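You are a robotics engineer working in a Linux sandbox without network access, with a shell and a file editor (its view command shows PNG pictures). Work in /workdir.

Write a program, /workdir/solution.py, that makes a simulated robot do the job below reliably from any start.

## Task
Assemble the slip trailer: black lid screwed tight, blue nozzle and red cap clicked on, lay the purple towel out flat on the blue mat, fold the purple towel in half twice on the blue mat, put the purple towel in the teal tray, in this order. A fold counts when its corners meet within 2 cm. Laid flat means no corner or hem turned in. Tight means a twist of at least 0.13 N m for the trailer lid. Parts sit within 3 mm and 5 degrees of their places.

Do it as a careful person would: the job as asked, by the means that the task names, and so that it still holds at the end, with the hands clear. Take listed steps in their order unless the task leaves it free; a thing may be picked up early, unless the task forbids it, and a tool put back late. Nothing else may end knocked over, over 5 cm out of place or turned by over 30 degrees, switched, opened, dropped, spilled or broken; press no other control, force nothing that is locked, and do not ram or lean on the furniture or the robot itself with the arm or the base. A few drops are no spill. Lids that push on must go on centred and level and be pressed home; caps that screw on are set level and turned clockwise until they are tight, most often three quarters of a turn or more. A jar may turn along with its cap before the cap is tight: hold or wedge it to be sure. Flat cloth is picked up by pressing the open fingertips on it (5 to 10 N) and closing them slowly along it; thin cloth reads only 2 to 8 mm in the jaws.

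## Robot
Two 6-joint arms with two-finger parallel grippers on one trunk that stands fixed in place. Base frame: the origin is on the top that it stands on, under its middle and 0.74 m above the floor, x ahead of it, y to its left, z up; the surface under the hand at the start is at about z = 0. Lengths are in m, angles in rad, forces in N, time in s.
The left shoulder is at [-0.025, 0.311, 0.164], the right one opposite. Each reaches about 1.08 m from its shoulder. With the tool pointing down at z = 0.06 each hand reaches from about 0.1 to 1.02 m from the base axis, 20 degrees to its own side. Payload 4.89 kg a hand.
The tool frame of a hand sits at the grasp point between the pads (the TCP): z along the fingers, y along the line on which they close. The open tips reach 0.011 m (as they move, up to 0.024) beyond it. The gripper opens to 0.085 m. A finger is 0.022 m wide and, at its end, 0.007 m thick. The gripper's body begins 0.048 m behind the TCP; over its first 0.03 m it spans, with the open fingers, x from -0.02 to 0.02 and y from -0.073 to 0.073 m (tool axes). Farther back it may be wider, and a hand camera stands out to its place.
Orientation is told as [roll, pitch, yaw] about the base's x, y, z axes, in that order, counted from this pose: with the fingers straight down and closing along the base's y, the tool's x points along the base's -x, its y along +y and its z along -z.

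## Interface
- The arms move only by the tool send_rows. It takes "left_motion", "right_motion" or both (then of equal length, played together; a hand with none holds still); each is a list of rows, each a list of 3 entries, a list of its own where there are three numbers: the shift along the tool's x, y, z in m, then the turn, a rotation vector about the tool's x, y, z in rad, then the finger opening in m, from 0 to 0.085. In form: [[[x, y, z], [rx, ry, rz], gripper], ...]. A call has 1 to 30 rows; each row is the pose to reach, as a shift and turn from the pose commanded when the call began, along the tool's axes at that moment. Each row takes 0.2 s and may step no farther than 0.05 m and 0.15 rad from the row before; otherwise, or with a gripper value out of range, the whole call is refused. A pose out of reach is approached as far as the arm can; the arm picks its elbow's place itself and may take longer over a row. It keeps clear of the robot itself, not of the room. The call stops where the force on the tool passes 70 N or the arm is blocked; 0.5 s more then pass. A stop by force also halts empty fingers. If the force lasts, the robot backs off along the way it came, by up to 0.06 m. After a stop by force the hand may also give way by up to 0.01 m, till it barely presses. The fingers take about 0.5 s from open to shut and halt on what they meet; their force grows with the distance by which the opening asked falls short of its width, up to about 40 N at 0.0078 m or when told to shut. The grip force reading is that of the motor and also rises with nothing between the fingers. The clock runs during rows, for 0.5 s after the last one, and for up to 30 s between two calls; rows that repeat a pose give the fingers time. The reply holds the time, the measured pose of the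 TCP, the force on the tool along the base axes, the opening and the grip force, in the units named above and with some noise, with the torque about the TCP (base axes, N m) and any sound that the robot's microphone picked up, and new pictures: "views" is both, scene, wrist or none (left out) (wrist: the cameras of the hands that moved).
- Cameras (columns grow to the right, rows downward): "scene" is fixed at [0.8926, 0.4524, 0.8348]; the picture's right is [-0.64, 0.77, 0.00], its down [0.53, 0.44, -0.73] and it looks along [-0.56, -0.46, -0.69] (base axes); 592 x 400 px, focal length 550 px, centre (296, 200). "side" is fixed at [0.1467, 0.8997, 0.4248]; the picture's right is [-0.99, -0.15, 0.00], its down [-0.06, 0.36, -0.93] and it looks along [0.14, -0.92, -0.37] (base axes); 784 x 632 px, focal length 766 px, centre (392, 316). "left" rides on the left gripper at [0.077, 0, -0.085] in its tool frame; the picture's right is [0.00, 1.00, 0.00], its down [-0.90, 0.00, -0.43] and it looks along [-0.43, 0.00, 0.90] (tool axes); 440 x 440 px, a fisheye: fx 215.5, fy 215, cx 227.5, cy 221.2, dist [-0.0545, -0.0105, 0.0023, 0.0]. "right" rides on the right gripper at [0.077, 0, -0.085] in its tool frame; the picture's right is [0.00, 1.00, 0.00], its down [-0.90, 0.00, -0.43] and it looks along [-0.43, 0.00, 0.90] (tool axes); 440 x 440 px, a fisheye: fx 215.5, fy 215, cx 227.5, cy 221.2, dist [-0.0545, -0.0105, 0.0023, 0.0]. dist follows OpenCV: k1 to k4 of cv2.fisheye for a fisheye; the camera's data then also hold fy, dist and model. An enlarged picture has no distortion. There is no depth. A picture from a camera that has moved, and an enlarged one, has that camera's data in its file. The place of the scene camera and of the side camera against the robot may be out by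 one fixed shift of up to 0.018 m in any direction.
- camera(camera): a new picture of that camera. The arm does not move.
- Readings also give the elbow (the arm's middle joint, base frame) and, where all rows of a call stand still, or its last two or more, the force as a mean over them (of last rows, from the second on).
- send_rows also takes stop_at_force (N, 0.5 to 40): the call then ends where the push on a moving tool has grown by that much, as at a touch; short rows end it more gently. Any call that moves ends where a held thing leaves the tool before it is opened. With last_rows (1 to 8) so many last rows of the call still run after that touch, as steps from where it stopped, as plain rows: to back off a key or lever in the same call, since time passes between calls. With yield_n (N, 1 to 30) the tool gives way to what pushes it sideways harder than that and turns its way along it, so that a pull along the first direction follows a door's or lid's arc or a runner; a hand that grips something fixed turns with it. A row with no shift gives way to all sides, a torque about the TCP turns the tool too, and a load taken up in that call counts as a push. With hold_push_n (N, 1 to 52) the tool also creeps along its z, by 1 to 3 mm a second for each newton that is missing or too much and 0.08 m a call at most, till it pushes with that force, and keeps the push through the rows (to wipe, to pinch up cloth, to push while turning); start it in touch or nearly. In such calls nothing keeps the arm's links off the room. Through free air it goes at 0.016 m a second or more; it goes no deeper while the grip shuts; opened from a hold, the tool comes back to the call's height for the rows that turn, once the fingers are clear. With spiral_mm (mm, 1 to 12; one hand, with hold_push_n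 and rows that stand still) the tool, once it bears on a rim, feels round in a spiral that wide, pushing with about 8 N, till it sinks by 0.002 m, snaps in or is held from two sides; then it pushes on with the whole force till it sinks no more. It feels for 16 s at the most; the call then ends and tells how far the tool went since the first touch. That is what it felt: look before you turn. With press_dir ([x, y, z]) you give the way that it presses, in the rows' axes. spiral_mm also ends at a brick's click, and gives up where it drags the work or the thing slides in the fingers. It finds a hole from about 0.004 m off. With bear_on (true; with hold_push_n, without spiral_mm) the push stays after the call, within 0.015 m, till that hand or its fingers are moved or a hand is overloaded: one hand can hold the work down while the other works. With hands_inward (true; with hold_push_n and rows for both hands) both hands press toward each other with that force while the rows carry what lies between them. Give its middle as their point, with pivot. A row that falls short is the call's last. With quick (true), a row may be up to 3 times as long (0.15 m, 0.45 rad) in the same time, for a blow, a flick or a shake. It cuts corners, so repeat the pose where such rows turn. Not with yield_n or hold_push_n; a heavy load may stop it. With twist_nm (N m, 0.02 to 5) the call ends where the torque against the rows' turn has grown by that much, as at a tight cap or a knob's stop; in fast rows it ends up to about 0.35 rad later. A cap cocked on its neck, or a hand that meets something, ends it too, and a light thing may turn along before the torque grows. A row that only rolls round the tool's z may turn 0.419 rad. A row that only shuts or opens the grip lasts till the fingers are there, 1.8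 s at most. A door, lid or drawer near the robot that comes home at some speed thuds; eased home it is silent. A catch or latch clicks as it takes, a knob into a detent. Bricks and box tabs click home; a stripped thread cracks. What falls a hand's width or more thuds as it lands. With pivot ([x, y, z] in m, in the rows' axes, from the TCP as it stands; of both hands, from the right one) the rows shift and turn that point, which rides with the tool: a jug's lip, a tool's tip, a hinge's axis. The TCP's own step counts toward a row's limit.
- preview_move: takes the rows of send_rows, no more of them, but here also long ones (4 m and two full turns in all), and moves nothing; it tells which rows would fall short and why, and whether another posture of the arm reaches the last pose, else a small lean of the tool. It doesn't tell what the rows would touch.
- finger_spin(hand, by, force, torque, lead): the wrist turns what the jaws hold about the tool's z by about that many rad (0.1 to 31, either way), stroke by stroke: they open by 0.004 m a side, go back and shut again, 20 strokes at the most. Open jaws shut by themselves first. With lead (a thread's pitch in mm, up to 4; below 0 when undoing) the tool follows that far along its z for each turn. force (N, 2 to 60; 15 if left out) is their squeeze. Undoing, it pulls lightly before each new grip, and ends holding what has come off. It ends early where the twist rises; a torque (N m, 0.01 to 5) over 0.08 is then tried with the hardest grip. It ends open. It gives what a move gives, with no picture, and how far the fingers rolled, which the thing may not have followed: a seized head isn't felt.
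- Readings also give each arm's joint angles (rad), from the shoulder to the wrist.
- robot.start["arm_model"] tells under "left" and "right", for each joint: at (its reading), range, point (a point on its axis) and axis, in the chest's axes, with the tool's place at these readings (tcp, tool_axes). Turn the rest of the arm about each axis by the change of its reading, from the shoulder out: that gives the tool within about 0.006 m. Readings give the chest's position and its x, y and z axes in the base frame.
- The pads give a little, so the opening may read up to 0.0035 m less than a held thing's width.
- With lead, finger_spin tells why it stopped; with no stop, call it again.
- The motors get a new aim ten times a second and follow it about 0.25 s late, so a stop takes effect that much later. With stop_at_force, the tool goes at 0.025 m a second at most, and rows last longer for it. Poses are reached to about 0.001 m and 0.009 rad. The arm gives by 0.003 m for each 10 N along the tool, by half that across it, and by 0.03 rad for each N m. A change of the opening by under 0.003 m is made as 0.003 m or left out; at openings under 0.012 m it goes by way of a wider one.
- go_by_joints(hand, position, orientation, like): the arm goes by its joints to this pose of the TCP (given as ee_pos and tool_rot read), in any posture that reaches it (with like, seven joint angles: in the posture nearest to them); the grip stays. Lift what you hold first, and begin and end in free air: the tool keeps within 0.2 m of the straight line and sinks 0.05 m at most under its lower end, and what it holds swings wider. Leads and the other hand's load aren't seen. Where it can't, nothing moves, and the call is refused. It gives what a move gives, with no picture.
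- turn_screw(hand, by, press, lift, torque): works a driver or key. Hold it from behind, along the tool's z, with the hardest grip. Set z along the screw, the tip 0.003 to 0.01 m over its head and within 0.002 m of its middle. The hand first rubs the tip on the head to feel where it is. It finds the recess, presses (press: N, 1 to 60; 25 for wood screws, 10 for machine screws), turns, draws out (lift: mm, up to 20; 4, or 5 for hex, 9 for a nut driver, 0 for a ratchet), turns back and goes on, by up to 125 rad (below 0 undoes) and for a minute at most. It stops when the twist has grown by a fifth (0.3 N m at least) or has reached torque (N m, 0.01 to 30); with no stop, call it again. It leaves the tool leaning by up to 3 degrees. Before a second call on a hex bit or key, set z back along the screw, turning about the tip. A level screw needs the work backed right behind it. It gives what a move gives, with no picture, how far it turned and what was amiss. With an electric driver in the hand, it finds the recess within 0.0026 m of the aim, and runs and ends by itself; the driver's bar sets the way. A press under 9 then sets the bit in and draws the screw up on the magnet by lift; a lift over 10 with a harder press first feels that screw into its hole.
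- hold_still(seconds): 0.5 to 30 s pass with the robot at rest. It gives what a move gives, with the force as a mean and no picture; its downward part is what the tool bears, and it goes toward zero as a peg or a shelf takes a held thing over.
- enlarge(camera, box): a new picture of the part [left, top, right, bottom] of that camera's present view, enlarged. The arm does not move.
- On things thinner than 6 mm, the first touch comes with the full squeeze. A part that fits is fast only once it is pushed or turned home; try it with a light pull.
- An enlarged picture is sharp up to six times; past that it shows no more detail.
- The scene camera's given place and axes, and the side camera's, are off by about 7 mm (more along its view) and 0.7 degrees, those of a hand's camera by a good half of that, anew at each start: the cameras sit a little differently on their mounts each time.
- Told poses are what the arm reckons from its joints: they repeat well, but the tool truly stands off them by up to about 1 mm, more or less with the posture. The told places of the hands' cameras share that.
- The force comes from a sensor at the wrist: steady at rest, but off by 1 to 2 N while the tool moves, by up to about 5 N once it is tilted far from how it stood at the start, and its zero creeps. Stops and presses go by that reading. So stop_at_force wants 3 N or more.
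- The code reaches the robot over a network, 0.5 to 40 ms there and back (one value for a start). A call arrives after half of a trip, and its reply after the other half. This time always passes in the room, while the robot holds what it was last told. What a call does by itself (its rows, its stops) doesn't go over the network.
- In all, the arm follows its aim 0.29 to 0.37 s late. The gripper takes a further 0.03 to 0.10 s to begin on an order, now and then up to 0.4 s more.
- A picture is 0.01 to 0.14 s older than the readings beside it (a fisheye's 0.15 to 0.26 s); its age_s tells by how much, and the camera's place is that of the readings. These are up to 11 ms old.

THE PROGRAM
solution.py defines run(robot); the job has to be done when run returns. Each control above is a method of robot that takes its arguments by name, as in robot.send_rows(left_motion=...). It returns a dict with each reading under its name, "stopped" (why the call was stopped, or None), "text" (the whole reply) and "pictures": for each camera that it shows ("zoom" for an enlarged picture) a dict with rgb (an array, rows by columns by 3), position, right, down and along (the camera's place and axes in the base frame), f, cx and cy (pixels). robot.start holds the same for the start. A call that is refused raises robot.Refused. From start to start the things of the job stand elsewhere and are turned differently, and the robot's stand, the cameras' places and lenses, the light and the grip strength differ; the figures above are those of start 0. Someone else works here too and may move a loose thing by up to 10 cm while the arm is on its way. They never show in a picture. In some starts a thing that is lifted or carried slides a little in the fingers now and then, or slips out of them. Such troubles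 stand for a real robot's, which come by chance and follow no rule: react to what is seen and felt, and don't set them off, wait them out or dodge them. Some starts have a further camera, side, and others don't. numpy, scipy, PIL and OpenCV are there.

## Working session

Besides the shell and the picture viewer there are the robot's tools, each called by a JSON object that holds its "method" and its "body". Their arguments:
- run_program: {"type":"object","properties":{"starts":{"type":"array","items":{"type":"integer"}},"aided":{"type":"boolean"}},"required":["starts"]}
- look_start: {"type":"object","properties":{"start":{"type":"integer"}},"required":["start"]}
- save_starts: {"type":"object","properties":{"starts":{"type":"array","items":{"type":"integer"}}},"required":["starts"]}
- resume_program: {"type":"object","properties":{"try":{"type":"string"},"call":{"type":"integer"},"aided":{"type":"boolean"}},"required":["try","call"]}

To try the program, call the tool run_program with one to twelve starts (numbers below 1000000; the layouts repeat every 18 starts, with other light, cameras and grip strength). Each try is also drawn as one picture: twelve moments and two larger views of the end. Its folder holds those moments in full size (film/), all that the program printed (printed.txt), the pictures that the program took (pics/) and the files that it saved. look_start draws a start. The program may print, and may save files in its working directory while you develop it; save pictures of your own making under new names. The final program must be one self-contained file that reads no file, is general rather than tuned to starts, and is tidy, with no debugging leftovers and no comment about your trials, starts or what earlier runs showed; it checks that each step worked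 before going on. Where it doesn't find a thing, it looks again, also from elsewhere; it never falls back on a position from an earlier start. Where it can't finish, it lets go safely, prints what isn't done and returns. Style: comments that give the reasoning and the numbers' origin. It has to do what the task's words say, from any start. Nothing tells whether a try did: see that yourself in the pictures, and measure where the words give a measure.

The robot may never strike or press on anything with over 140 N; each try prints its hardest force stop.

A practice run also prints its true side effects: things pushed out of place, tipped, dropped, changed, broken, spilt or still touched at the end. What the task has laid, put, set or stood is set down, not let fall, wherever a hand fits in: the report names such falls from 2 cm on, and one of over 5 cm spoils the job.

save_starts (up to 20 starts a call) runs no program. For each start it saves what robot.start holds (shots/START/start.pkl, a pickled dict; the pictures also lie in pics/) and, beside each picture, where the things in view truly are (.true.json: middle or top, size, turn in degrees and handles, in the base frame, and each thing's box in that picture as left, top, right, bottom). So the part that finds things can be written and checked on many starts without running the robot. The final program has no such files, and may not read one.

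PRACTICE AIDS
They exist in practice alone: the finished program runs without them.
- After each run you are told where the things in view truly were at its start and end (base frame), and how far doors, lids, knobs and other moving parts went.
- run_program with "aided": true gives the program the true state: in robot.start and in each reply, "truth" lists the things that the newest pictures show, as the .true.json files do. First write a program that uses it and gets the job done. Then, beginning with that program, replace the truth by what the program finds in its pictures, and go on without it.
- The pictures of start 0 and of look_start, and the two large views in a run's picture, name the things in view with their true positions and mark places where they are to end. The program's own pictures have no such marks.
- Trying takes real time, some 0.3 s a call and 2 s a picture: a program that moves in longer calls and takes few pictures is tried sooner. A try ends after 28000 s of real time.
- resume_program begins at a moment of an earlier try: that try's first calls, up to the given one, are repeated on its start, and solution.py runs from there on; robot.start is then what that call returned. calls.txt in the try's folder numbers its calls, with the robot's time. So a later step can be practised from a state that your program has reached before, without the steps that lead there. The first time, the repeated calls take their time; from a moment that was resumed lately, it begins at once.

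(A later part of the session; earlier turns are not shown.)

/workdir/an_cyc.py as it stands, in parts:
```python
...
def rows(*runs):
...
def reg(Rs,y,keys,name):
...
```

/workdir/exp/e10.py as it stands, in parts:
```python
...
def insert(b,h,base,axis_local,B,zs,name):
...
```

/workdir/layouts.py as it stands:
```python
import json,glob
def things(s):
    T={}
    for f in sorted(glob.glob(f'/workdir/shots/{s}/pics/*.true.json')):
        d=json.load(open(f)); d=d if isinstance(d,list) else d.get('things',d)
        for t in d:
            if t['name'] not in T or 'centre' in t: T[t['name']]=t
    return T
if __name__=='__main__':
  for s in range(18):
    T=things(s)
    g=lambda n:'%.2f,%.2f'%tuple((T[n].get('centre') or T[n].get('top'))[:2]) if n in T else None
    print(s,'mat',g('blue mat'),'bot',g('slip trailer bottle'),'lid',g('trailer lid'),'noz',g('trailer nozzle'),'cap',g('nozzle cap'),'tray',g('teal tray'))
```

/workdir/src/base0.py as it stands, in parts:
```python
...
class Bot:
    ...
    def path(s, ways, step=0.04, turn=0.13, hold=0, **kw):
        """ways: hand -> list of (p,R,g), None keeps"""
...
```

{"method": "run_program", "body": {"starts": [74,75,76,77,78,79,80,81,82,83,84,85], "aided": true}}

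```text
start 74: the program ran to its end; ended at 335 s after 173 calls; force stops 0; side effects: none; picture: runs/075_start74/film.png
truly, at the start (base frame, m): slip trailer bottle middle [0.579, -0.176, 0.042], turned -90.0 degrees; trailer lid middle [0.358, -0.207, 0.013], turned -66.0 degrees; trailer nozzle middle [0.222, -0.265, 0.007], turned 170.0 degrees; nozzle cap middle [0.487, -0.168, 0.008], turned 136.0 degrees; purple towel middle [0.3, 0.172, 0.021], its own corners [[0.219, 0.154, 0.003], [0.323, 0.248, 0.004], [0.432, 0.155, 0.003], [0.239, 0.074, 0.003]], 29% lying open; blue mat top [0.42, 0.125, 0.0], turned -90.0 degrees; teal tray top [0.451, -0.405, 0.004], turned -76.0 degrees; teal tray middle [0.451, -0.405, 0.02], turned 14.0 degrees; clay pat middle [0.86, -0.35, 0.134], turned -81.0 degrees
truly, at the end (base frame, m): slip trailer bottle middle [0.579, -0.176, 0.042], turned -90.0 degrees; trailer lid middle [0.358, -0.207, 0.013], turned -66.0 degrees; trailer nozzle middle [0.222, -0.265, 0.007], turned 170.0 degrees; nozzle cap middle [0.487, -0.168, 0.008], turned 136.0 degrees; purple towel middle [0.429, -0.421, 0.016], its own corners [[0.538, -0.437, 0.024], [0.542, -0.456, 0.018], [0.538, -0.453, 0.012], [0.534, -0.444, 0.007]], 28% lying open; blue mat top [0.42, 0.125, 0.0], turned -90.0 degrees; teal tray top [0.451, -0.405, 0.004], turned -76.0 degrees; folded orange t-shirt middle [0.351, 0.55, 0.031], turned -89.0 degrees; teal tray middle [0.451, -0.405, 0.02], turned 14.0 degrees; folded orange t-shirt middle [0.35, 0.542, 0.01], turned -91.0 degrees; orange t-shirt middle [0.655, 0.575, 0.036], its own corners (two of the hem, then the upper outer ends) [[0.585, 0.573, 0.006], [0.647, 0.574,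 0.006], [0.685, 0.479, 0.005], [0.598, 0.655, 0.009]], the middle of its top edge [0.74, 0.577, 0.007], 19% lying open; shirt basket middle [0.65, 0.57, 0.03], turned -90.0 degrees
truly, parts that move: clay scale tare button slides from 0 (shut) to 2 (open) mm: -0 at the start, -0 to -0 on the way, -0 at the end
VARIANT last {'towel': 1, 'tries': 1, 'vary': {'ctwist': [-0.15, -0.25, -0.35]}}
Done.

start 75: the program ran to its end; ended at 347 s after 187 calls; force stops 0; side effects: none; picture: runs/075_start75/film.png
truly, at the start (base frame, m): slip trailer bottle middle [0.501, -0.186, 0.042], turned -41.0 degrees; trailer lid middle [0.402, -0.205, 0.013], turned 78.0 degrees; trailer nozzle middle [0.348, -0.168, 0.007], turned 51.0 degrees; nozzle cap middle [0.301, -0.201, 0.008], turned -13.0 degrees; purple towel middle [0.3, 0.172, 0.021], its own corners [[0.219, 0.154, 0.003], [0.323, 0.248, 0.004], [0.432, 0.155, 0.003], [0.239, 0.074, 0.003]], 29% lying open; blue mat top [0.42, 0.125, 0.0], turned -90.0 degrees; teal tray top [0.417, -0.397, 0.004], turned -77.0 degrees; teal tray middle [0.417, -0.397, 0.02], turned 13.0 degrees
truly, at the end (base frame, m): slip trailer bottle middle [0.501, -0.186, 0.042], turned -41.0 degrees; trailer lid middle [0.402, -0.205, 0.013], turned 78.0 degrees; trailer nozzle middle [0.348, -0.168, 0.007], turned 51.0 degrees; nozzle cap middle [0.301, -0.201, 0.008], turned -13.0 degrees; purple towel middle [0.404, -0.426, 0.016], its own corners [[0.514, -0.437, 0.026], [0.517, -0.458, 0.019], [0.513, -0.447, 0.013], [0.514, -0.441, 0.007]], 28% lying open; blue mat top [0.42, 0.125, 0.0], turned -90.0 degrees; teal tray top [0.417, -0.397, 0.004], turned -77.0 degrees; folded orange t-shirt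 middle [0.351, 0.55, 0.031], turned -89.0 degrees; teal tray middle [0.417, -0.397, 0.02], turned 13.0 degrees; folded orange t-shirt middle [0.35, 0.542, 0.01], turned -91.0 degrees; orange t-shirt middle [0.655, 0.575, 0.036], its own corners (two of the hem, then the upper outer ends) [[0.585, 0.573, 0.006], [0.647, 0.574, 0.006], [0.685, 0.479, 0.005], [0.598, 0.655, 0.009]], the middle of its top edge [0.74, 0.577, 0.007], 19% lying open; shirt basket middle [0.65, 0.57, 0.03], turned -90.0 degrees
truly, parts that move: clay scale tare button slides from 0 (shut) to 2 (open) mm: -0 at the start, -0 to -0 on the way, -0 at the end
VARIANT last {'towel': 1, 'tries': 1, 'vary': {'ctwist': [-0.15, -0.25, -0.35]}}
Mishap: the towel does not lie within the tray.
Not done (the towel does not lie within the tray): lay the towel out, fold it twice and put it in the tray

start 76: the program ran to its end; ended at 362 s after 190 calls; force stops 0; side effects: none; picture: runs/075_start76/film.png
truly, at the start (base frame, m): slip trailer bottle middle [0.427, -0.225, 0.042], turned -122.0 degrees; trailer lid middle [0.155, -0.22, 0.013], turned -87.0 degrees; trailer nozzle middle [0.309, -0.23, 0.007], turned -28.0 degrees; nozzle cap middle [0.501, -0.227, 0.008], turned 64.0 degrees; purple towel middle [0.25, 0.122, 0.021], its own corners [[0.169, 0.104, 0.003], [0.273, 0.198, 0.004], [0.382, 0.105, 0.003], [0.189, 0.025, 0.003]], 29% lying open; blue mat top [0.37, 0.075, 0.0], turned -90.0 degrees; teal tray top [0.361, -0.447, 0.004], turned -101.0 degrees; teal tray middle [0.361, -0.447, 0.02], turned -11.0 degrees; clay pat middle [0.81, -0.25, 0.134], turned -79.0 degrees; round sponge middle [0.82, -0.51, 0.134]
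truly, at the end (base frame, m): slip trailer bottle middle [0.427, -0.225, 0.042], turned -122.0 degrees; trailer lid middle [0.155, -0.22, 0.013], turned -87.0 degrees; trailer nozzle middle [0.309, -0.23, 0.007], turned -28.0 degrees; nozzle cap middle [0.501, -0.227, 0.008], turned 64.0 degrees; purple towel middle [0.336, -0.458, 0.016], its own corners [[0.429, -0.519, 0.025], [0.426, -0.537, 0.018], [0.422, -0.53, 0.012], [0.424, -0.52, 0.007]], 28% lying open; blue mat top [0.37, 0.075, 0.0], turned -90.0 degrees; teal tray top [0.361, -0.447, 0.004], turned -101.0 degrees; folded orange t-shirt middle [0.301, 0.5, 0.031], turned -89.0 degrees; teal tray middle [0.361, -0.447, 0.02], turned -11.0 degrees; folded orange t-shirt middle [0.3, 0.492, 0.01], turned -91.0 degrees; orange t-shirt middle [0.605, 0.525, 0.036], its own corners (two of the hem, then the upper outer ends) [[0.535, 0.523, 0.006], [0.596, 0.524, 0.006], [0.635, 0.429, 0.005], [0.548, 0.606, 0.009]], the middle of its top edge [0.69, 0.527, 0.007], 19% lying open; shirt basket middle [0.6, 0.52, 0.03], turned -90.0 degrees; round sponge middle [0.82, -0.51, 0.134]; clay pat middle [0.81, -0.4, 0.134], turned -81.0 degrees; clay pat middle [0.81, -0.325, 0.134], turned -79.0 degrees
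truly, parts that move: clay scale tare button slides from 0 (shut) to 2 (open) mm: -0 at the start, -0 to -0 on the way, -0 at the end
VARIANT last {'towel': 1, 'tries': 1, 'vary': {'ctwist': [-0.15, -0.25, -0.35]}}
Done.

start 77: the program ran to its end; ended at 357 s after 191 calls; force stops 0; side effects: none; picture: runs/075_start77/film.png
truly, at the start (base frame, m): slip trailer bottle middle [0.235, -0.223, 0.042], turned 10.0 degrees; trailer lid middle [0.553, -0.229, 0.013], turned -9.0 degrees; trailer nozzle middle [0.389, -0.249, 0.007], turned -22.0 degrees; nozzle cap middle [0.485, -0.272, 0.008], turned 161.0 degrees; purple towel middle [0.25, 0.122, 0.021], its own corners [[0.169, 0.104, 0.003], [0.273, 0.198, 0.004], [0.382, 0.105, 0.003], [0.189, 0.025, 0.003]], 29% lying open; blue mat top [0.37, 0.075, 0.0], turned -90.0 degrees; teal tray top [0.339, -0.437, 0.004], turned -84.0 degrees; teal tray middle [0.339, -0.437, 0.02], turned 6.0 degrees; clay pat middle [0.81, -0.25, 0.134], turned -79.0 degrees
truly, at the end (base frame, m): slip trailer bottle middle [0.235, -0.223, 0.042], turned 10.0 degrees; trailer lid middle [0.553, -0.229, 0.013], turned -9.0 degrees; trailer nozzle middle [0.389, -0.249, 0.007], turned -22.0 degrees; nozzle cap middle [0.485, -0.272, 0.008], turned 161.0 degrees; purple towel middle [0.316, -0.451, 0.016], its own corners [[0.431, -0.473, 0.03], [0.426, -0.494, 0.017], [0.422, -0.485, 0.012], [0.42, -0.483, 0.007]], 28% lying open; blue mat top [0.37, 0.075, 0.0], turned -90.0 degrees; teal tray top [0.339, -0.437, 0.004], turned -84.0 degrees; folded orange t-shirt middle [0.301, 0.5, 0.031], turned -89.0 degrees; teal tray middle [0.339, -0.437, 0.02], turned 6.0 degrees; folded orange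 t-shirt middle [0.3, 0.492, 0.01], turned -91.0 degrees; orange t-shirt middle [0.605, 0.525, 0.036], its own corners (two of the hem, then the upper outer ends) [[0.535, 0.523, 0.006], [0.596, 0.524, 0.006], [0.635, 0.429, 0.005], [0.548, 0.606, 0.009]], the middle of its top edge [0.69, 0.527, 0.007], 19% lying open; shirt basket middle [0.6, 0.52, 0.03], turned -90.0 degrees; round sponge middle [0.82, -0.51, 0.134]; clay pat middle [0.81, -0.4, 0.134], turned -81.0 degrees; clay pat middle [0.81, -0.325, 0.134], turned -79.0 degrees
truly, parts that move: clay scale tare button slides from 0 (shut) to 2 (open) mm: -0 at the start, -0 to -0 on the way, -0 at the end
VARIANT last {'towel': 1, 'tries': 1, 'vary': {'ctwist': [-0.15, -0.25, -0.35]}}
Done.

start 78: the program ran to its end; ended at 340 s after 171 calls; force stops 0; side effects: none; picture: runs/075_start78/film.png
truly, at the start (base frame, m): slip trailer bottle middle [0.625, -0.283, 0.042], turned 106.0 degrees; trailer lid middle [0.452, -0.262, 0.013], turned 144.0 degrees; trailer nozzle middle [0.363, -0.27, 0.007], turned 154.0 degrees; nozzle cap middle [0.515, -0.31, 0.008], turned 6.0 degrees; purple towel middle [0.3, 0.072, 0.021], its own corners [[0.219, 0.054, 0.003], [0.323, 0.148, 0.004], [0.432, 0.055, 0.003], [0.239, -0.026, 0.003]], 29% lying open; blue mat top [0.42, 0.025, 0.0], turned -90.0 degrees; teal tray top [0.343, -0.499, 0.004], turned -71.0 degrees; teal tray middle [0.343, -0.499, 0.02], turned 19.0 degrees
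truly, at the end (base frame, m): slip trailer bottle middle [0.625, -0.283, 0.042], turned 106.0 degrees; trailer lid middle [0.452, -0.262, 0.013], turned 144.0 degrees; trailer nozzle middle [0.363, -0.27, 0.007], turned 154.0 degrees; nozzle cap middle [0.515, -0.31, 0.008], turned 6.0 degrees; purple towel middle [0.326, -0.52, 0.016], its own corners [[0.438, -0.525, 0.023], [0.444, -0.541, 0.016], [0.433, -0.548, 0.01], [0.433, -0.528, 0.007]], 28% lying open; blue mat top [0.42, 0.025, 0.0], turned -90.0 degrees; teal tray top [0.343, -0.499, 0.004], turned -71.0 degrees; folded orange t-shirt middle [0.351, 0.45, 0.031], turned -89.0 degrees; teal tray middle [0.343, -0.499, 0.02], turned 19.0 degrees; folded orange t-shirt middle [0.35, 0.442, 0.01], turned -91.0 degrees; orange t-shirt middle [0.655, 0.475, 0.036], its own corners (two of the hem, then the upper outer ends) [[0.585, 0.473, 0.006], [0.647, 0.474, 0.006], [0.685, 0.379, 0.005], [0.598, 0.555, 0.009]], the middle of its top edge [0.74, 0.477, 0.007], 19% lying open; shirt basket middle [0.65, 0.47, 0.03], turned -90.0 degrees
truly, parts that move: clay scale tare button slides from 0 (shut) to 2 (open) mm: -0 at the start, -0 to -0 on the way, -0 at the end
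VARIANT last {'towel': 1, 'tries': 1, 'vary': {'ctwist': [-0.15, -0.25, -0.35]}}
Done.

start 79: the program ran to its end; ended at 344 s after 174 calls; force stops 0; side effects: none; picture: runs/075_start79/film.png
truly, at the start (base frame, m): slip trailer bottle middle [0.562, -0.212, 0.042], turned -61.0 degrees; trailer lid middle [0.438, -0.245, 0.013], turned -55.0 degrees; trailer nozzle middle [0.335, -0.245, 0.007], turned -90.0 degrees; nozzle cap middle [0.179, -0.233, 0.008], turned -171.0 degrees; purple towel middle [0.3, 0.122, 0.021], its own corners [[0.219, 0.104, 0.003], [0.323, 0.198, 0.004], [0.432, 0.105, 0.003], [0.239, 0.025, 0.003]], 29% lying open; blue mat top [0.42, 0.075, 0.0], turned -90.0 degrees; teal tray top [0.364, -0.431, 0.004], turned -101.0 degrees; teal tray middle [0.364, -0.431, 0.02], turned -11.0 degrees
truly, at the end (base frame, m): slip trailer bottle middle [0.562, -0.212, 0.042], turned -61.0 degrees; trailer lid middle [0.438, -0.245, 0.013], turned -55.0 degrees; trailer nozzle middle [0.335, -0.245, 0.007], turned -90.0 degrees; nozzle cap middle [0.179, -0.233, 0.008], turned -171.0 degrees; purple towel middle [0.333, -0.446, 0.015], its own corners [[0.427, -0.506, 0.027], [0.427, -0.519, 0.012], [0.423, -0.516, 0.007], [0.425, -0.496, 0.007]], 27% lying open; blue mat top [0.42, 0.075, 0.0], turned -90.0 degrees; teal tray top [0.364, -0.431, 0.004], turned -101.0 degrees; folded orange t-shirt middle [0.351, 0.5, 0.031], turned -89.0 degrees; teal tray middle [0.364, -0.431, 0.02], turned -11.0 degrees; folded orange t-shirt middle [0.35, 0.492, 0.01], turned -91.0 degrees; orange t-shirt middle [0.655, 0.525, 0.036], its own corners (two of the hem, then the upper outer ends) [[0.585, 0.523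, 0.006], [0.646, 0.524, 0.006], [0.685, 0.429, 0.005], [0.598, 0.606, 0.009]], the middle of its top edge [0.74, 0.527, 0.007], 19% lying open; shirt basket middle [0.65, 0.52, 0.03], turned -90.0 degrees
truly, parts that move: clay scale tare button slides from 0 (shut) to 2 (open) mm: -0 at the start, -0 to -0 on the way, -0 at the end
VARIANT {'towel': 1, 'tries': 1, 'vary': {'ctwist': [-0.15, -0.25, -0.35]}}
Done.

start 80: the program ran to its end; ended at 328 s after 175 calls; force stops 0; side effects: none; picture: runs/075_start80/film.png
truly, at the start (base frame, m): slip trailer bottle middle [0.584, -0.116, 0.042], turned 92.0 degrees; trailer lid middle [0.16, -0.069, 0.013], turned 109.0 degrees; trailer nozzle middle [0.245, -0.153, 0.007], turned -60.0 degrees; nozzle cap middle [0.453, -0.114, 0.008], turned -153.0 degrees; purple towel middle [0.3, 0.222, 0.021], its own corners [[0.219, 0.204, 0.003], [0.323, 0.298, 0.004], [0.432, 0.205, 0.003], [0.239, 0.125, 0.003]], 29% lying open; blue mat top [0.42, 0.175, 0.0], turned -90.0 degrees; teal tray top [0.527, -0.344, 0.004], turned -116.0 degrees; teal tray middle [0.527, -0.344, 0.02], turned -26.0 degrees; round sponge middle [0.87, -0.41, 0.134]; clay pat middle [0.86, -0.3, 0.134], turned -81.0 degrees; clay pat middle [0.86, -0.15, 0.134], turned -79.0 degrees; clay pat middle [0.86, -0.225, 0.134], turned -79.0 degrees
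truly, at the end (base frame, m): slip trailer bottle middle [0.584, -0.116, 0.042], turned 92.0 degrees; trailer lid middle [0.16, -0.069, 0.013], turned 109.0 degrees; trailer nozzle middle [0.245, -0.153, 0.007], turned -60.0 degrees; nozzle cap middle [0.453, -0.114, 0.008], turned -153.0 degrees; purple towel middle [0.493, -0.349, 0.016], its own corners [[0.57, -0.428, 0.027], [0.566, -0.443, 0.016], [0.565, -0.441, 0.01], [0.565, -0.428, 0.007]], 28% lying open; blue mat top [0.42, 0.175, 0.0], turned -90.0 degrees; teal tray top [0.527, -0.344, 0.004], turned -116.0 degrees; folded orange t-shirt middle [0.351, 0.6, 0.031], turned -89.0 degrees; folded orange t-shirt middle [0.35, 0.592, 0.01], turned -91.0 degrees; teal tray middle [0.527, -0.344, 0.02], turned -26.0 degrees; orange t-shirt middle [0.655, 0.625, 0.036], its own corners (two of the hem, then the upper outer ends) [[0.585, 0.623, 0.006], [0.646, 0.624, 0.006], [0.685, 0.529, 0.005], [0.598, 0.706, 0.009]], the middle of its top edge [0.74, 0.627, 0.007], 19% lying open; shirt basket middle [0.65, 0.62, 0.03], turned -90.0 degrees
truly, parts that move: clay scale tare button slides from 0 (shut) to 2 (open) mm: -0 at the start, -0 to -0 on the way, -0 at the end; tile press die tray slides from 0 (shut) to 115 (open) mm: 0 at the start, 0 to 0 on the way, 0 at the end
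VARIANT last {'towel': 1, 'tries': 1, 'vary': {'ctwist': [-0.15, -0.25, -0.35]}}
Done.

start 81: the program ran to its end; ended at 329 s after 172 calls; force stops 0; side effects: none; picture: runs/075_start81/film.png
truly, at the start (base frame, m): slip trailer bottle middle [0.577, -0.177, 0.042], turned -120.0 degrees; trailer lid middle [0.484, -0.202, 0.013], turned 88.0 degrees; trailer nozzle middle [0.269, -0.23, 0.007], turned -109.0 degrees; nozzle cap middle [0.358, -0.189, 0.008], turned 177.0 degrees; purple towel middle [0.3, 0.172, 0.021], its own corners [[0.219, 0.154, 0.003], [0.323, 0.248, 0.004], [0.432, 0.155, 0.003], [0.239, 0.074, 0.003]], 29% lying open; blue mat top [0.42, 0.125, 0.0], turned -90.0 degrees; teal tray top [0.41, -0.389, 0.004], turned -88.0 degrees; teal tray middle [0.41, -0.389, 0.02], turned 2.0 degrees; clay pat middle [0.86, -0.2, 0.134], turned -79.0 degrees
truly, at the end (base frame, m): slip trailer bottle middle [0.577, -0.177, 0.042], turned -120.0 degrees; trailer lid middle [0.484, -0.202, 0.013], turned 88.0 degrees; trailer nozzle middle [0.269, -0.23, 0.007], turned -109.0 degrees; nozzle cap middle [0.358, -0.189, 0.008], turned 177.0 degrees; purple towel middle [0.387, -0.405, 0.016], its own corners [[0.491, -0.446, 0.025], [0.491, -0.462, 0.018], [0.488, -0.457, 0.011], [0.489, -0.447, 0.007]], 28% lying open; blue mat top [0.42, 0.125, 0.0], turned -90.0 degrees; teal tray top [0.41, -0.389, 0.004], turned -88.0 degrees; folded orange t-shirt middle [0.351, 0.55, 0.031], turned -89.0 degrees; folded orange t-shirt middle [0.35, 0.542, 0.01], turned -91.0 degrees; teal tray middle [0.41, -0.389, 0.02], turned 2.0 degrees; orange t-shirt middle [0.655, 0.575, 0.036], its own corners (two of the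 hem, then the upper outer ends) [[0.585, 0.573, 0.006], [0.647, 0.574, 0.006], [0.685, 0.479, 0.005], [0.598, 0.655, 0.009]], the middle of its top edge [0.74, 0.577, 0.007], 19% lying open; shirt basket middle [0.65, 0.57, 0.03], turned -90.0 degrees
truly, parts that move: clay scale tare button slides from 0 (shut) to 2 (open) mm: -0 at the start, -0 to -0 on the way, -0 at the end
VARIANT last {'towel': 1, 'tries': 1, 'vary': {'ctwist': [-0.15, -0.25, -0.35]}}
Done.

start 82: the program ran to its end; ended at 320 s after 171 calls; force stops 0; side effects: none; picture: runs/075_start82/film.png
truly, at the start (base frame, m): slip trailer bottle middle [0.557, -0.267, 0.042], turned -80.0 degrees; trailer lid middle [0.434, -0.293, 0.013], turned -106.0 degrees; trailer nozzle middle [0.37, -0.292, 0.007], turned -89.0 degrees; nozzle cap middle [0.268, -0.334, 0.008], turned -165.0 degrees; purple towel middle [0.25, 0.072, 0.021], its own corners [[0.169, 0.054, 0.003], [0.273, 0.148, 0.004], [0.382, 0.055, 0.003], [0.189, -0.026, 0.003]], 29% lying open; blue mat top [0.37, 0.025, 0.0], turned -90.0 degrees; teal tray top [0.316, -0.5, 0.004], turned -97.0 degrees; teal tray middle [0.316, -0.5, 0.02], turned -7.0 degrees; clay pat middle [0.81, -0.3, 0.134], turned -79.0 degrees
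truly, at the end (base frame, m): slip trailer bottle middle [0.557, -0.267, 0.042], turned -80.0 degrees; trailer lid middle [0.434, -0.293, 0.013], turned -106.0 degrees; trailer nozzle middle [0.37, -0.292, 0.007], turned -89.0 degrees; nozzle cap middle [0.268, -0.334, 0.008], turned -165.0 degrees; purple towel middle [0.291, -0.517, 0.016], its own corners [[0.391, -0.569, 0.024], [0.388, -0.588, 0.016], [0.385, -0.579, 0.01], [0.387, -0.566, 0.007]], 28% lying open; blue mat top [0.37, 0.025, 0.0], turned -90.0 degrees; teal tray top [0.316, -0.5, 0.004], turned -97.0 degrees; folded orange t-shirt middle [0.301, 0.45, 0.031], turned -89.0 degrees; teal tray middle [0.316, -0.5, 0.02], turned -7.0 degrees; folded orange t-shirt middle [0.3, 0.442, 0.01], turned -91.0 degrees; orange t-shirt middle [0.605, 0.475, 0.036], its own corners (two of the hem, then the upper outer ends) [[0.535, 0.473, 0.006], [0.597, 0.474, 0.006], [0.635, 0.379, 0.005], [0.548, 0.555, 0.009]], the middle of its top edge [0.69, 0.477, 0.007], 19% lying open; shirt basket middle [0.6, 0.47, 0.03], turned -90.0 degrees; clay pat middle [0.81, -0.45, 0.134], turned -81.0 degrees; round sponge middle [0.82, -0.56, 0.134]; clay pat middle [0.81, -0.375, 0.134], turned -79.0 degrees
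truly, parts that move: clay scale tare button slides from 0 (shut) to 2 (open) mm: -0 at the start, -0 to -0 on the way, -0 at the end
VARIANT last {'towel': 1, 'tries': 1, 'vary': {'ctwist': [-0.15, -0.25, -0.35]}}
Done.

start 83: the program ran to its end; ended at 338 s after 171 calls; force stops 0; side effects: none; picture: runs/075_start83/film.png
truly, at the start (base frame, m): slip trailer bottle middle [0.305, -0.176, 0.042], turned -87.0 degrees; trailer lid middle [0.515, -0.187, 0.013], turned -126.0 degrees; trailer nozzle middle [0.213, -0.283, 0.007], turned -98.0 degrees; nozzle cap middle [0.462, -0.167, 0.008], turned 176.0 degrees; purple towel middle [0.3, 0.172, 0.021], its own corners [[0.219, 0.154, 0.003], [0.323, 0.248, 0.004], [0.432, 0.155, 0.003], [0.239, 0.074, 0.003]], 29% lying open; blue mat top [0.42, 0.125, 0.0], turned -90.0 degrees; teal tray top [0.499, -0.397, 0.004], turned -87.0 degrees; teal tray middle [0.499, -0.397, 0.02], turned 3.0 degrees
truly, at the end (base frame, m): slip trailer bottle middle [0.305, -0.176, 0.042], turned -87.0 degrees; trailer lid middle [0.515, -0.187, 0.013], turned -126.0 degrees; trailer nozzle middle [0.213, -0.283, 0.007], turned -98.0 degrees; nozzle cap middle [0.462, -0.167, 0.008], turned 176.0 degrees; purple towel middle [0.475, -0.412, 0.016], its own corners [[0.579, -0.449, 0.024], [0.579, -0.466, 0.02], [0.575, -0.464, 0.01], [0.579, -0.449, 0.007]], 28% lying open; blue mat top [0.42, 0.125, 0.0], turned -90.0 degrees; teal tray top [0.499, -0.397, 0.004], turned -87.0 degrees; folded orange t-shirt middle [0.351, 0.55, 0.031], turned -89.0 degrees; teal tray middle [0.499, -0.397, 0.02], turned 3.0 degrees; folded orange t-shirt middle [0.35, 0.542, 0.01], turned -91.0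 degrees; orange t-shirt middle [0.655, 0.575, 0.036], its own corners (two of the hem, then the upper outer ends) [[0.585, 0.573, 0.006], [0.647, 0.574, 0.006], [0.685, 0.479, 0.005], [0.598, 0.655, 0.009]], the middle of its top edge [0.74, 0.577, 0.007], 19% lying open; shirt basket middle [0.65, 0.57, 0.03], turned -90.0 degrees
truly, parts that move: clay scale tare button slides from 0 (shut) to 2 (open) mm: -0 at the start, -0 to -0 on the way, -0 at the end
VARIANT last {'towel': 1, 'tries': 1, 'vary': {'ctwist': [-0.15, -0.25, -0.35]}}
Done.

start 84: the program ran to its end; ended at 333 s after 171 calls; force stops 0; side effects: none; picture: runs/075_start84/film.png
truly, at the start (base frame, m): slip trailer bottle middle [0.412, -0.202, 0.042], turned -40.0 degrees; trailer lid middle [0.564, -0.235, 0.013], turned -45.0 degrees; trailer nozzle middle [0.271, -0.261, 0.007], turned 71.0 degrees; nozzle cap middle [0.481, -0.23, 0.008], turned -109.0 degrees; purple towel middle [0.25, 0.122, 0.021], its own corners [[0.169, 0.104, 0.003], [0.273, 0.198, 0.004], [0.382, 0.105, 0.003], [0.189, 0.024, 0.003]], 29% lying open; blue mat top [0.37, 0.075, 0.0], turned -90.0 degrees; teal tray top [0.459, -0.417, 0.004], turned -92.0 degrees; teal tray middle [0.459, -0.417, 0.02], turned -2.0 degrees
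truly, at the end (base frame, m): slip trailer bottle middle [0.412, -0.202, 0.042], turned -40.0 degrees; trailer lid middle [0.564, -0.235, 0.013], turned -45.0 degrees; trailer nozzle middle [0.271, -0.261, 0.007], turned 71.0 degrees; nozzle cap middle [0.481, -0.23, 0.008], turned -109.0 degrees; purple towel middle [0.439, -0.434, 0.016], its own corners [[0.543, -0.475, 0.024], [0.543, -0.493, 0.014], [0.54, -0.486, 0.01], [0.54, -0.474, 0.007]], 28% lying open; blue mat top [0.37, 0.075, 0.0], turned -90.0 degrees; teal tray top [0.459, -0.417, 0.004], turned -92.0 degrees; teal tray middle [0.459, -0.417, 0.02], turned -2.0 degrees; folded orange t-shirt middle [0.301, 0.5, 0.031], turned -89.0 degrees; folded orange t-shirt middle [0.3, 0.492, 0.01], turned -91.0 degrees; orange t-shirt middle [0.605, 0.525, 0.036], its own corners (two of the hem, then the upper outer ends) [[0.535, 0.523, 0.006], [0.597, 0.524, 0.006], [0.635, 0.429, 0.005], [0.548, 0.605, 0.009]], the middle of its top edge [0.69, 0.527, 0.007], 19% lying open; shirt basket middle [0.6, 0.52, 0.03], turned -90.0 degrees; round sponge middle [0.82, -0.51, 0.134]; clay pat middle [0.81, -0.4, 0.134], turned -81.0 degrees; clay pat middle [0.81, -0.325, 0.134], turned -79.0 degrees
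truly, parts that move: clay scale tare button slides from 0 (shut) to 2 (open) mm: -0 at the start, -0 to -0 on the way, -0 at the end
VARIANT last {'towel': 1, 'tries': 1, 'vary': {'ctwist': [-0.15, -0.25, -0.35]}}
Done.

start 85: the program ran to its end; ended at 355 s after 188 calls; force stops 0; side effects: none; picture: runs/075_start85/film.png
truly, at the start (base frame, m): slip trailer bottle middle [0.547, -0.265, 0.042], turned -45.0 degrees; trailer lid middle [0.442, -0.273, 0.013], turned -2.0 degrees; trailer nozzle middle [0.277, -0.293, 0.007], turned -9.0 degrees; nozzle cap middle [0.166, -0.289, 0.008], turned -148.0 degrees; purple towel middle [0.25, 0.072, 0.021], its own corners [[0.169, 0.054, 0.003], [0.273, 0.148, 0.004], [0.382, 0.055, 0.003], [0.189, -0.025, 0.003]], 29% lying open; blue mat top [0.37, 0.025, 0.0], turned -90.0 degrees; teal tray top [0.312, -0.505, 0.004], turned -89.0 degrees; clay pat middle [0.81, -0.3, 0.134], turned -79.0 degrees; clay pat middle [0.81, -0.375, 0.134], turned -79.0 degrees; clay pat middle [0.81, -0.45, 0.134], turned -81.0 degrees; clay scale tare button middle [0.945, -0.324, 0.139], slid to -0.0 (shut 0.0, open 0.002); round sponge middle [0.82, -0.56, 0.134]; clay scale middle [1.0, -0.41, 0.129], turned 180.0 degrees
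truly, at the end (base frame, m): slip trailer bottle middle [0.547, -0.265, 0.042], turned -45.0 degrees; trailer lid middle [0.442, -0.273, 0.013], turned -2.0 degrees; trailer nozzle middle [0.277, -0.293, 0.007], turned -9.0 degrees; nozzle cap middle [0.166, -0.289, 0.008], turned -148.0 degrees; purple towel middle [0.292, -0.529, 0.016], its own corners [[0.396, -0.566, 0.025], [0.399, -0.581, 0.018], [0.391, -0.581, 0.012], [0.394, -0.567, 0.007]], 28% lying open; blue mat top [0.37, 0.025, 0.0], turned -90.0 degrees; teal tray top [0.312, -0.505, 0.004], turned -89.0 degrees; folded orange t-shirt middle [0.301, 0.45, 0.031], turned -89.0 degrees; teal tray middle [0.312, -0.505, 0.02], turned 1.0 degrees; folded orange t-shirt middle [0.3, 0.442, 0.01], turned -91.0 degrees; orange t-shirt middle [0.605, 0.475, 0.036], its own corners (two of the hem, then the upper outer ends) [[0.535, 0.473, 0.006], [0.596, 0.474, 0.006], [0.635, 0.379, 0.005], [0.548, 0.556, 0.009]], the middle of its top edge [0.69, 0.477, 0.007], 19% lying open; shirt basket middle [0.6, 0.47, 0.03], turned -90.0 degrees; clay pat middle [0.81, -0.45, 0.134], turned -81.0 degrees; round sponge middle [0.82, -0.56, 0.134]; clay pat middle [0.81, -0.375, 0.134], turned -79.0 degrees
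truly, parts that move: clay scale tare button slides from 0 (shut) to 2 (open) mm: -0 at the start, -0 to -0 on the way, -0 at the end
VARIANT last {'towel': 1, 'tries': 1, 'vary': {'ctwist': [-0.15, -0.25, -0.35]}}
Done.
```

```bash
cd /workdir && python3 an_cyc.py 075
```

```text
74.0 -0.25 t1 st16.0,19.0 i0123 o0.98 k20 |g48,45 s10 ov-1,11 |9,11,-4/12,13,15=17 |10,14,-6/2,5,6=19 L179 
75.0 -0.35 t1 st16.0,None i0123 o0.97 k10 |g43,40 s9 ov-11,-6 |8,16,-1/-6,-8,-4=18 |6,17,-4/-2,-1,1=21 L176 tray@183 the towel does not lie within the tray
76.0 -0.25 t1 st15.0,17.0 i0123 o0.98 k11 |g43,43 s12 ov-5,-8 |10,15,-2/-6,-2,0=17 |10,16,-2/0,5,5=18 L172 
77.0 -0.15 t1 st18.0,18.5 i0123 o0.98 k15 |g44,44 s8 ov-9,-6 |5,16,-1/-5,-8,-1=18 |2,12,-9/2,5,12=22 L180 
78.0 -0.35 t1 st17.4,17.0 i0123 o0.98 k14 |g63,49 s15 ov0,-7 |14,12,-5/-6,0,3=21 |19,16,-1/-7,6,6=24 L178 
79.0 -0.35 t1 st13.4,15.4 i0123 o0.97 k16 |g59,48 s16 ov4,-2 |15,16,3/-1,-1,-7=16 |20,22,9/2,6,4=23 L179 
80.0 -0.25 t1 st14.4,18.0 i0123 o0.98 k17 |g43,43 s12 ov2,5 |11,11,-2/5,6,0=14 |12,13,-2/6,7,5=16 L173 
81.0 -0.15 t1 st15.0,17.4 i0123 o0.98 k16 |g43,43 s10 ov-1,-1 |10,15,0/-1,-4,-2=16 |10,15,-1/-1,2,2=16 L177 
82.0 -0.35 t1 st15.0,18.5 i0123 o0.95 k29 |g40,40 s12 ov-4,2 |12,17,1/2,-1,1=17 |13,22,3/0,4,4=22 L175 
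83.0 -0.25 t1 st16.0,18.0 i0123 o0.98 k13 |g48,48 s12 ov4,-4 |12,12,-4/-4,-1,-5=16 |15,17,0/-5,-1,0=17 L185 
84.0 -0.25 t1 st15.0,17.4 i0123 o0.98 k16 |g44,44 s12 ov-8,1 |10,16,-1/1,-4,1=18 |12,19,1/0,4,3=19 L179 
85.0 -0.35 t1 st17.0,16.4 i0123 o0.99 k8 |g43,43 s12 ov6,1 |12,12,-5/2,8,2=18 |14,14,-1/-3,5,2=16 L167 
```

```bash
cd /workdir && cat > /tmp/m4.py <<'E'
from an_cyc import *
Rs=rows('061','062','063','070','075')
for R in Rs:
    V=R['V']; run=R['run'][:3]
    R['ct']=V.get('ctwist',0); R['cg']=V.get('cgap',16 if run>='070' else 0); R['tw']=V.get('twist',0.12)
    if 'f2r' in R: R['DA']=R['f2r'][2,0]; R['CDm']=R['f2r'][1,0]-R['f2r'][2,0]; R['BA']=R['f2r'][0,0]; R['ovn']=R['near'][1]; R['ovf']=R['far'][1]; R['CAm']=R['f2r'][1,0]
print({r:sorted({k for R in Rs if R['run'][:3]==r for k in R['V']}) for r in ('061','062','063')})
G=[R for R in Rs if 'trayr' in R and R['f2x']<27 and R['trayx']<28 and R['idx']==[0,1,2,3] and 3<R['s']<20]
T=lambda i,j,a:(lambda R:R['trayr'][i,a]-(R['trayr'][j,a] if j is not None else 0))
reg(G,lambda R:R['CDm'],['s','DA','ovn'],'mat CD')
reg(G,lambda R:R['CAm'],['s','DA','ovn'],'mat CA')
reg(G,T(1,2,0),['s','DA','ovn','ovf','ct','cg'],'tray CD')
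reg(G,T(1,2,0),['s','CDm','ct','cg'],'tray CD')
reg(G,T(1,None,0),['s','DA','ovn','ct','cg'],'tray CA')
reg(G,T(0,None,0),['s','DA','ovn','ct','cg'],'tray BA')
for i,n in enumerate('BCD'): reg(G,T(i,None,1),['ovn','ovf','ct','cg'],'tray y'+n)
print({k:round(np.mean([R[k] for R in G]),2) for k in('s','DA','ovn','ovf','ct','cg','CDm')})
H=[R for R in Rs if 's' in R and R['idx']==[0,1,2,3] and 0<R['s']<22 and R['gaps']]
for R in H: R['g0']=1e3*R['gaps'][0]; R['g1']=1e3*R['gaps'][1]
reg(H,lambda R:R['s'],['tw','skew','g0','g1'],'s')
print(sorted((R['tw'],round(R['s'])) for R in H if R['tw']!=0.12))
E
PYTHONPATH=. python3 /tmp/m4.py; python3 - <<'E'
import sys; sys.path.insert(0,'/workdir')
from off import *
from an_cyc import rows
R=[R for R in rows('075') if R['start']==75][0]; print(R['tray']['o'],R['yaw']); print([l for l in open('/workdir/runs/075_start75/log.txt') if l.startswith('SURVEY')][0][:330])
E
```

```text
{'061': ['fg', 'kroll', 'twist'], '062': ['ctwist', 'fgap', 'fl', 'nl', 'twist'], '063': ['aim', 'cgap', 'ctwist', 'fy']}
mat CD n 59 mean 16.0 sd 1.5 | s -0.02±0.10 DA -0.31±0.06 ovn -0.13±0.04
mat CA n 59 mean 15.8 sd 1.5 | s -0.02±0.10 DA 0.69±0.06 ovn -0.13±0.04
tray CD n 59 mean 18.1 sd 1.7 | s -0.37±0.13 DA -0.13±0.07 ovn -0.13±0.07 ovf 0.05±0.06 ct 0.54±1.91 cg -0.00±0.03
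tray CD n 59 mean 17.9 sd 1.5 | s -0.42±0.10 CDm 0.68±0.08 ct 0.87±1.63 cg 0.01±0.03
tray CA n 59 mean 15.9 sd 2.5 | s 0.12±0.18 DA 0.44±0.10 ovn -0.15±0.08 ct -23.02±2.72 cg -0.14±0.04
tray BA n 59 mean 9.0 sd 2.6 | s 0.93±0.19 DA -0.10±0.11 ovn 0.13±0.08 ct -19.22±2.79 cg -0.08±0.04
tray yB n 59 mean -0.0 sd 2.5 | ovn 0.07±0.09 ovf 0.35±0.08 ct 8.39±2.77 cg 0.03±0.04
tray yC n 59 mean 1.6 sd 3.0 | ovn 0.34±0.11 ovf 0.15±0.09 ct -6.95±3.30 cg 0.03±0.05
tray yD n 59 mean 3.1 sd 2.7 | ovn 0.04±0.10 ovf 0.04±0.09 ct 2.01±3.05 cg 0.08±0.04
{'s': np.float64(10.99), 'DA': np.float64(-0.24), 'ovn': np.float64(-3.66), 'ovf': np.float64(-1.15), 'ct': np.float64(-0.13), 'cg': np.float64(7.9), 'CDm': np.float64(15.81)}
s n 68 mean 11.0 sd 2.0 | tw 20.30±9.27 skew 0.15±0.06 g0 1.29±0.70 g1 0.39±0.96
[(0.06, 6), (0.06, 6), (0.06, 8), (0.06, 8), (0.06, 8), (0.06, 9), (0.06, 10), (0.06, 11), (0.06, 12), (0.06, 12), (0.06, 13), (0.18, 6), (0.18, 12), (0.18, 12)]
{'c': [[0.3383, -0.5349], [0.2855, -0.4015], [0.461, -0.32], [0.5231, -0.4553]], 'sides': [0.1435, 0.1935, 0.1488, 0.2012], 'blunt': [0.0043, 0.0053, 0.003, 0.0088], 'area': 0.0285} -1.338434456421047
SURVEY Rectangle(x=np.float64(0.4203495540476315), y=np.float64(0.12319801413224457), yaw=np.float64(0.0031940738730479043), length=np.float64(0.47780493488277087), width=np.float64(0.5485518624939273)) Rectangle(x=0.41643473505973816, y=-0.39365705847740173, yaw=0.22407968905505538, length=0.2839188873767853, width=0.2265312969
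```

```bash
cd /workdir && ls && wc -l fin/*.py && cat b.sh && cat mkfinal.py
```

```text
__pycache__
an_cyc.py
an_f1.py
an_flat.py
an_flip.py
an_hook.py
b.sh
exp
fin
fin_ctx11
fin_ctx8
fin_ctx9
last.sh
layouts.py
lg.sh
lib.py
mkfinal.py
mont.py
off.py
pics
q.sh
runs
shots
solution.py
src
start0
sum.sh
topmap.py
v
  112 fin/a_geometry.py
  224 fin/b_arms.py
  187 fin/c_views.py
  137 fin/d_shapes.py
   54 fin/dev.py
  195 fin/e_table.py
  249 fin/f_parts.py
  271 fin/g_trailer.py
  273 fin/h_cloth.py
  280 fin/i_towel.py
   63 fin/y_survey.py
 2045 total
#!/bin/bash
# b.sh EXPFILE ['JSON variants']: library + dev harness + experiment -> solution.py
cd /workdir; cat fin/[a-y]_*.py fin/dev.py $1 > solution.py; cat fin/[a-y]_*.py fin/dev.py > lib.py; rm -rf exp/claimed; mkdir exp/claimed; echo "${2:-[0]}" > exp/queue.json; python3 -m py_compile solution.py; date
# builds the self-contained program from fin/ (strips the development calls)
import glob,re,ast,sys
src=''.join(open(f).read() for f in sorted(glob.glob('/workdir/fin/[a-y]_*.py')))
src=re.sub(r'(?m)^\s*(say|HOOK)\(.*\)\n','',src) if 0 else ''.join(l for l in src.splitlines(True) if not re.match(r'\s*(say|HOOK)\(',l))
src=re.sub(r"V\.get\('\w+', (-?[\d.]+)\) \* 1e-3",lambda m:'%g'%(float(m[1])/1000),src)
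src=re.sub(r"V\.get\('\w+', (-?[\d.]+)\)",r'\1',src)
ast.parse(src); open(sys.argv[1] if len(sys.argv)>1 else '/workdir/solution.py','w').write(src.rstrip('\n')+'\n')
print(len(src.splitlines()),'lines',[w for w in('say(','V.get','HOOK','INJECT','traceback') if w in src])
```

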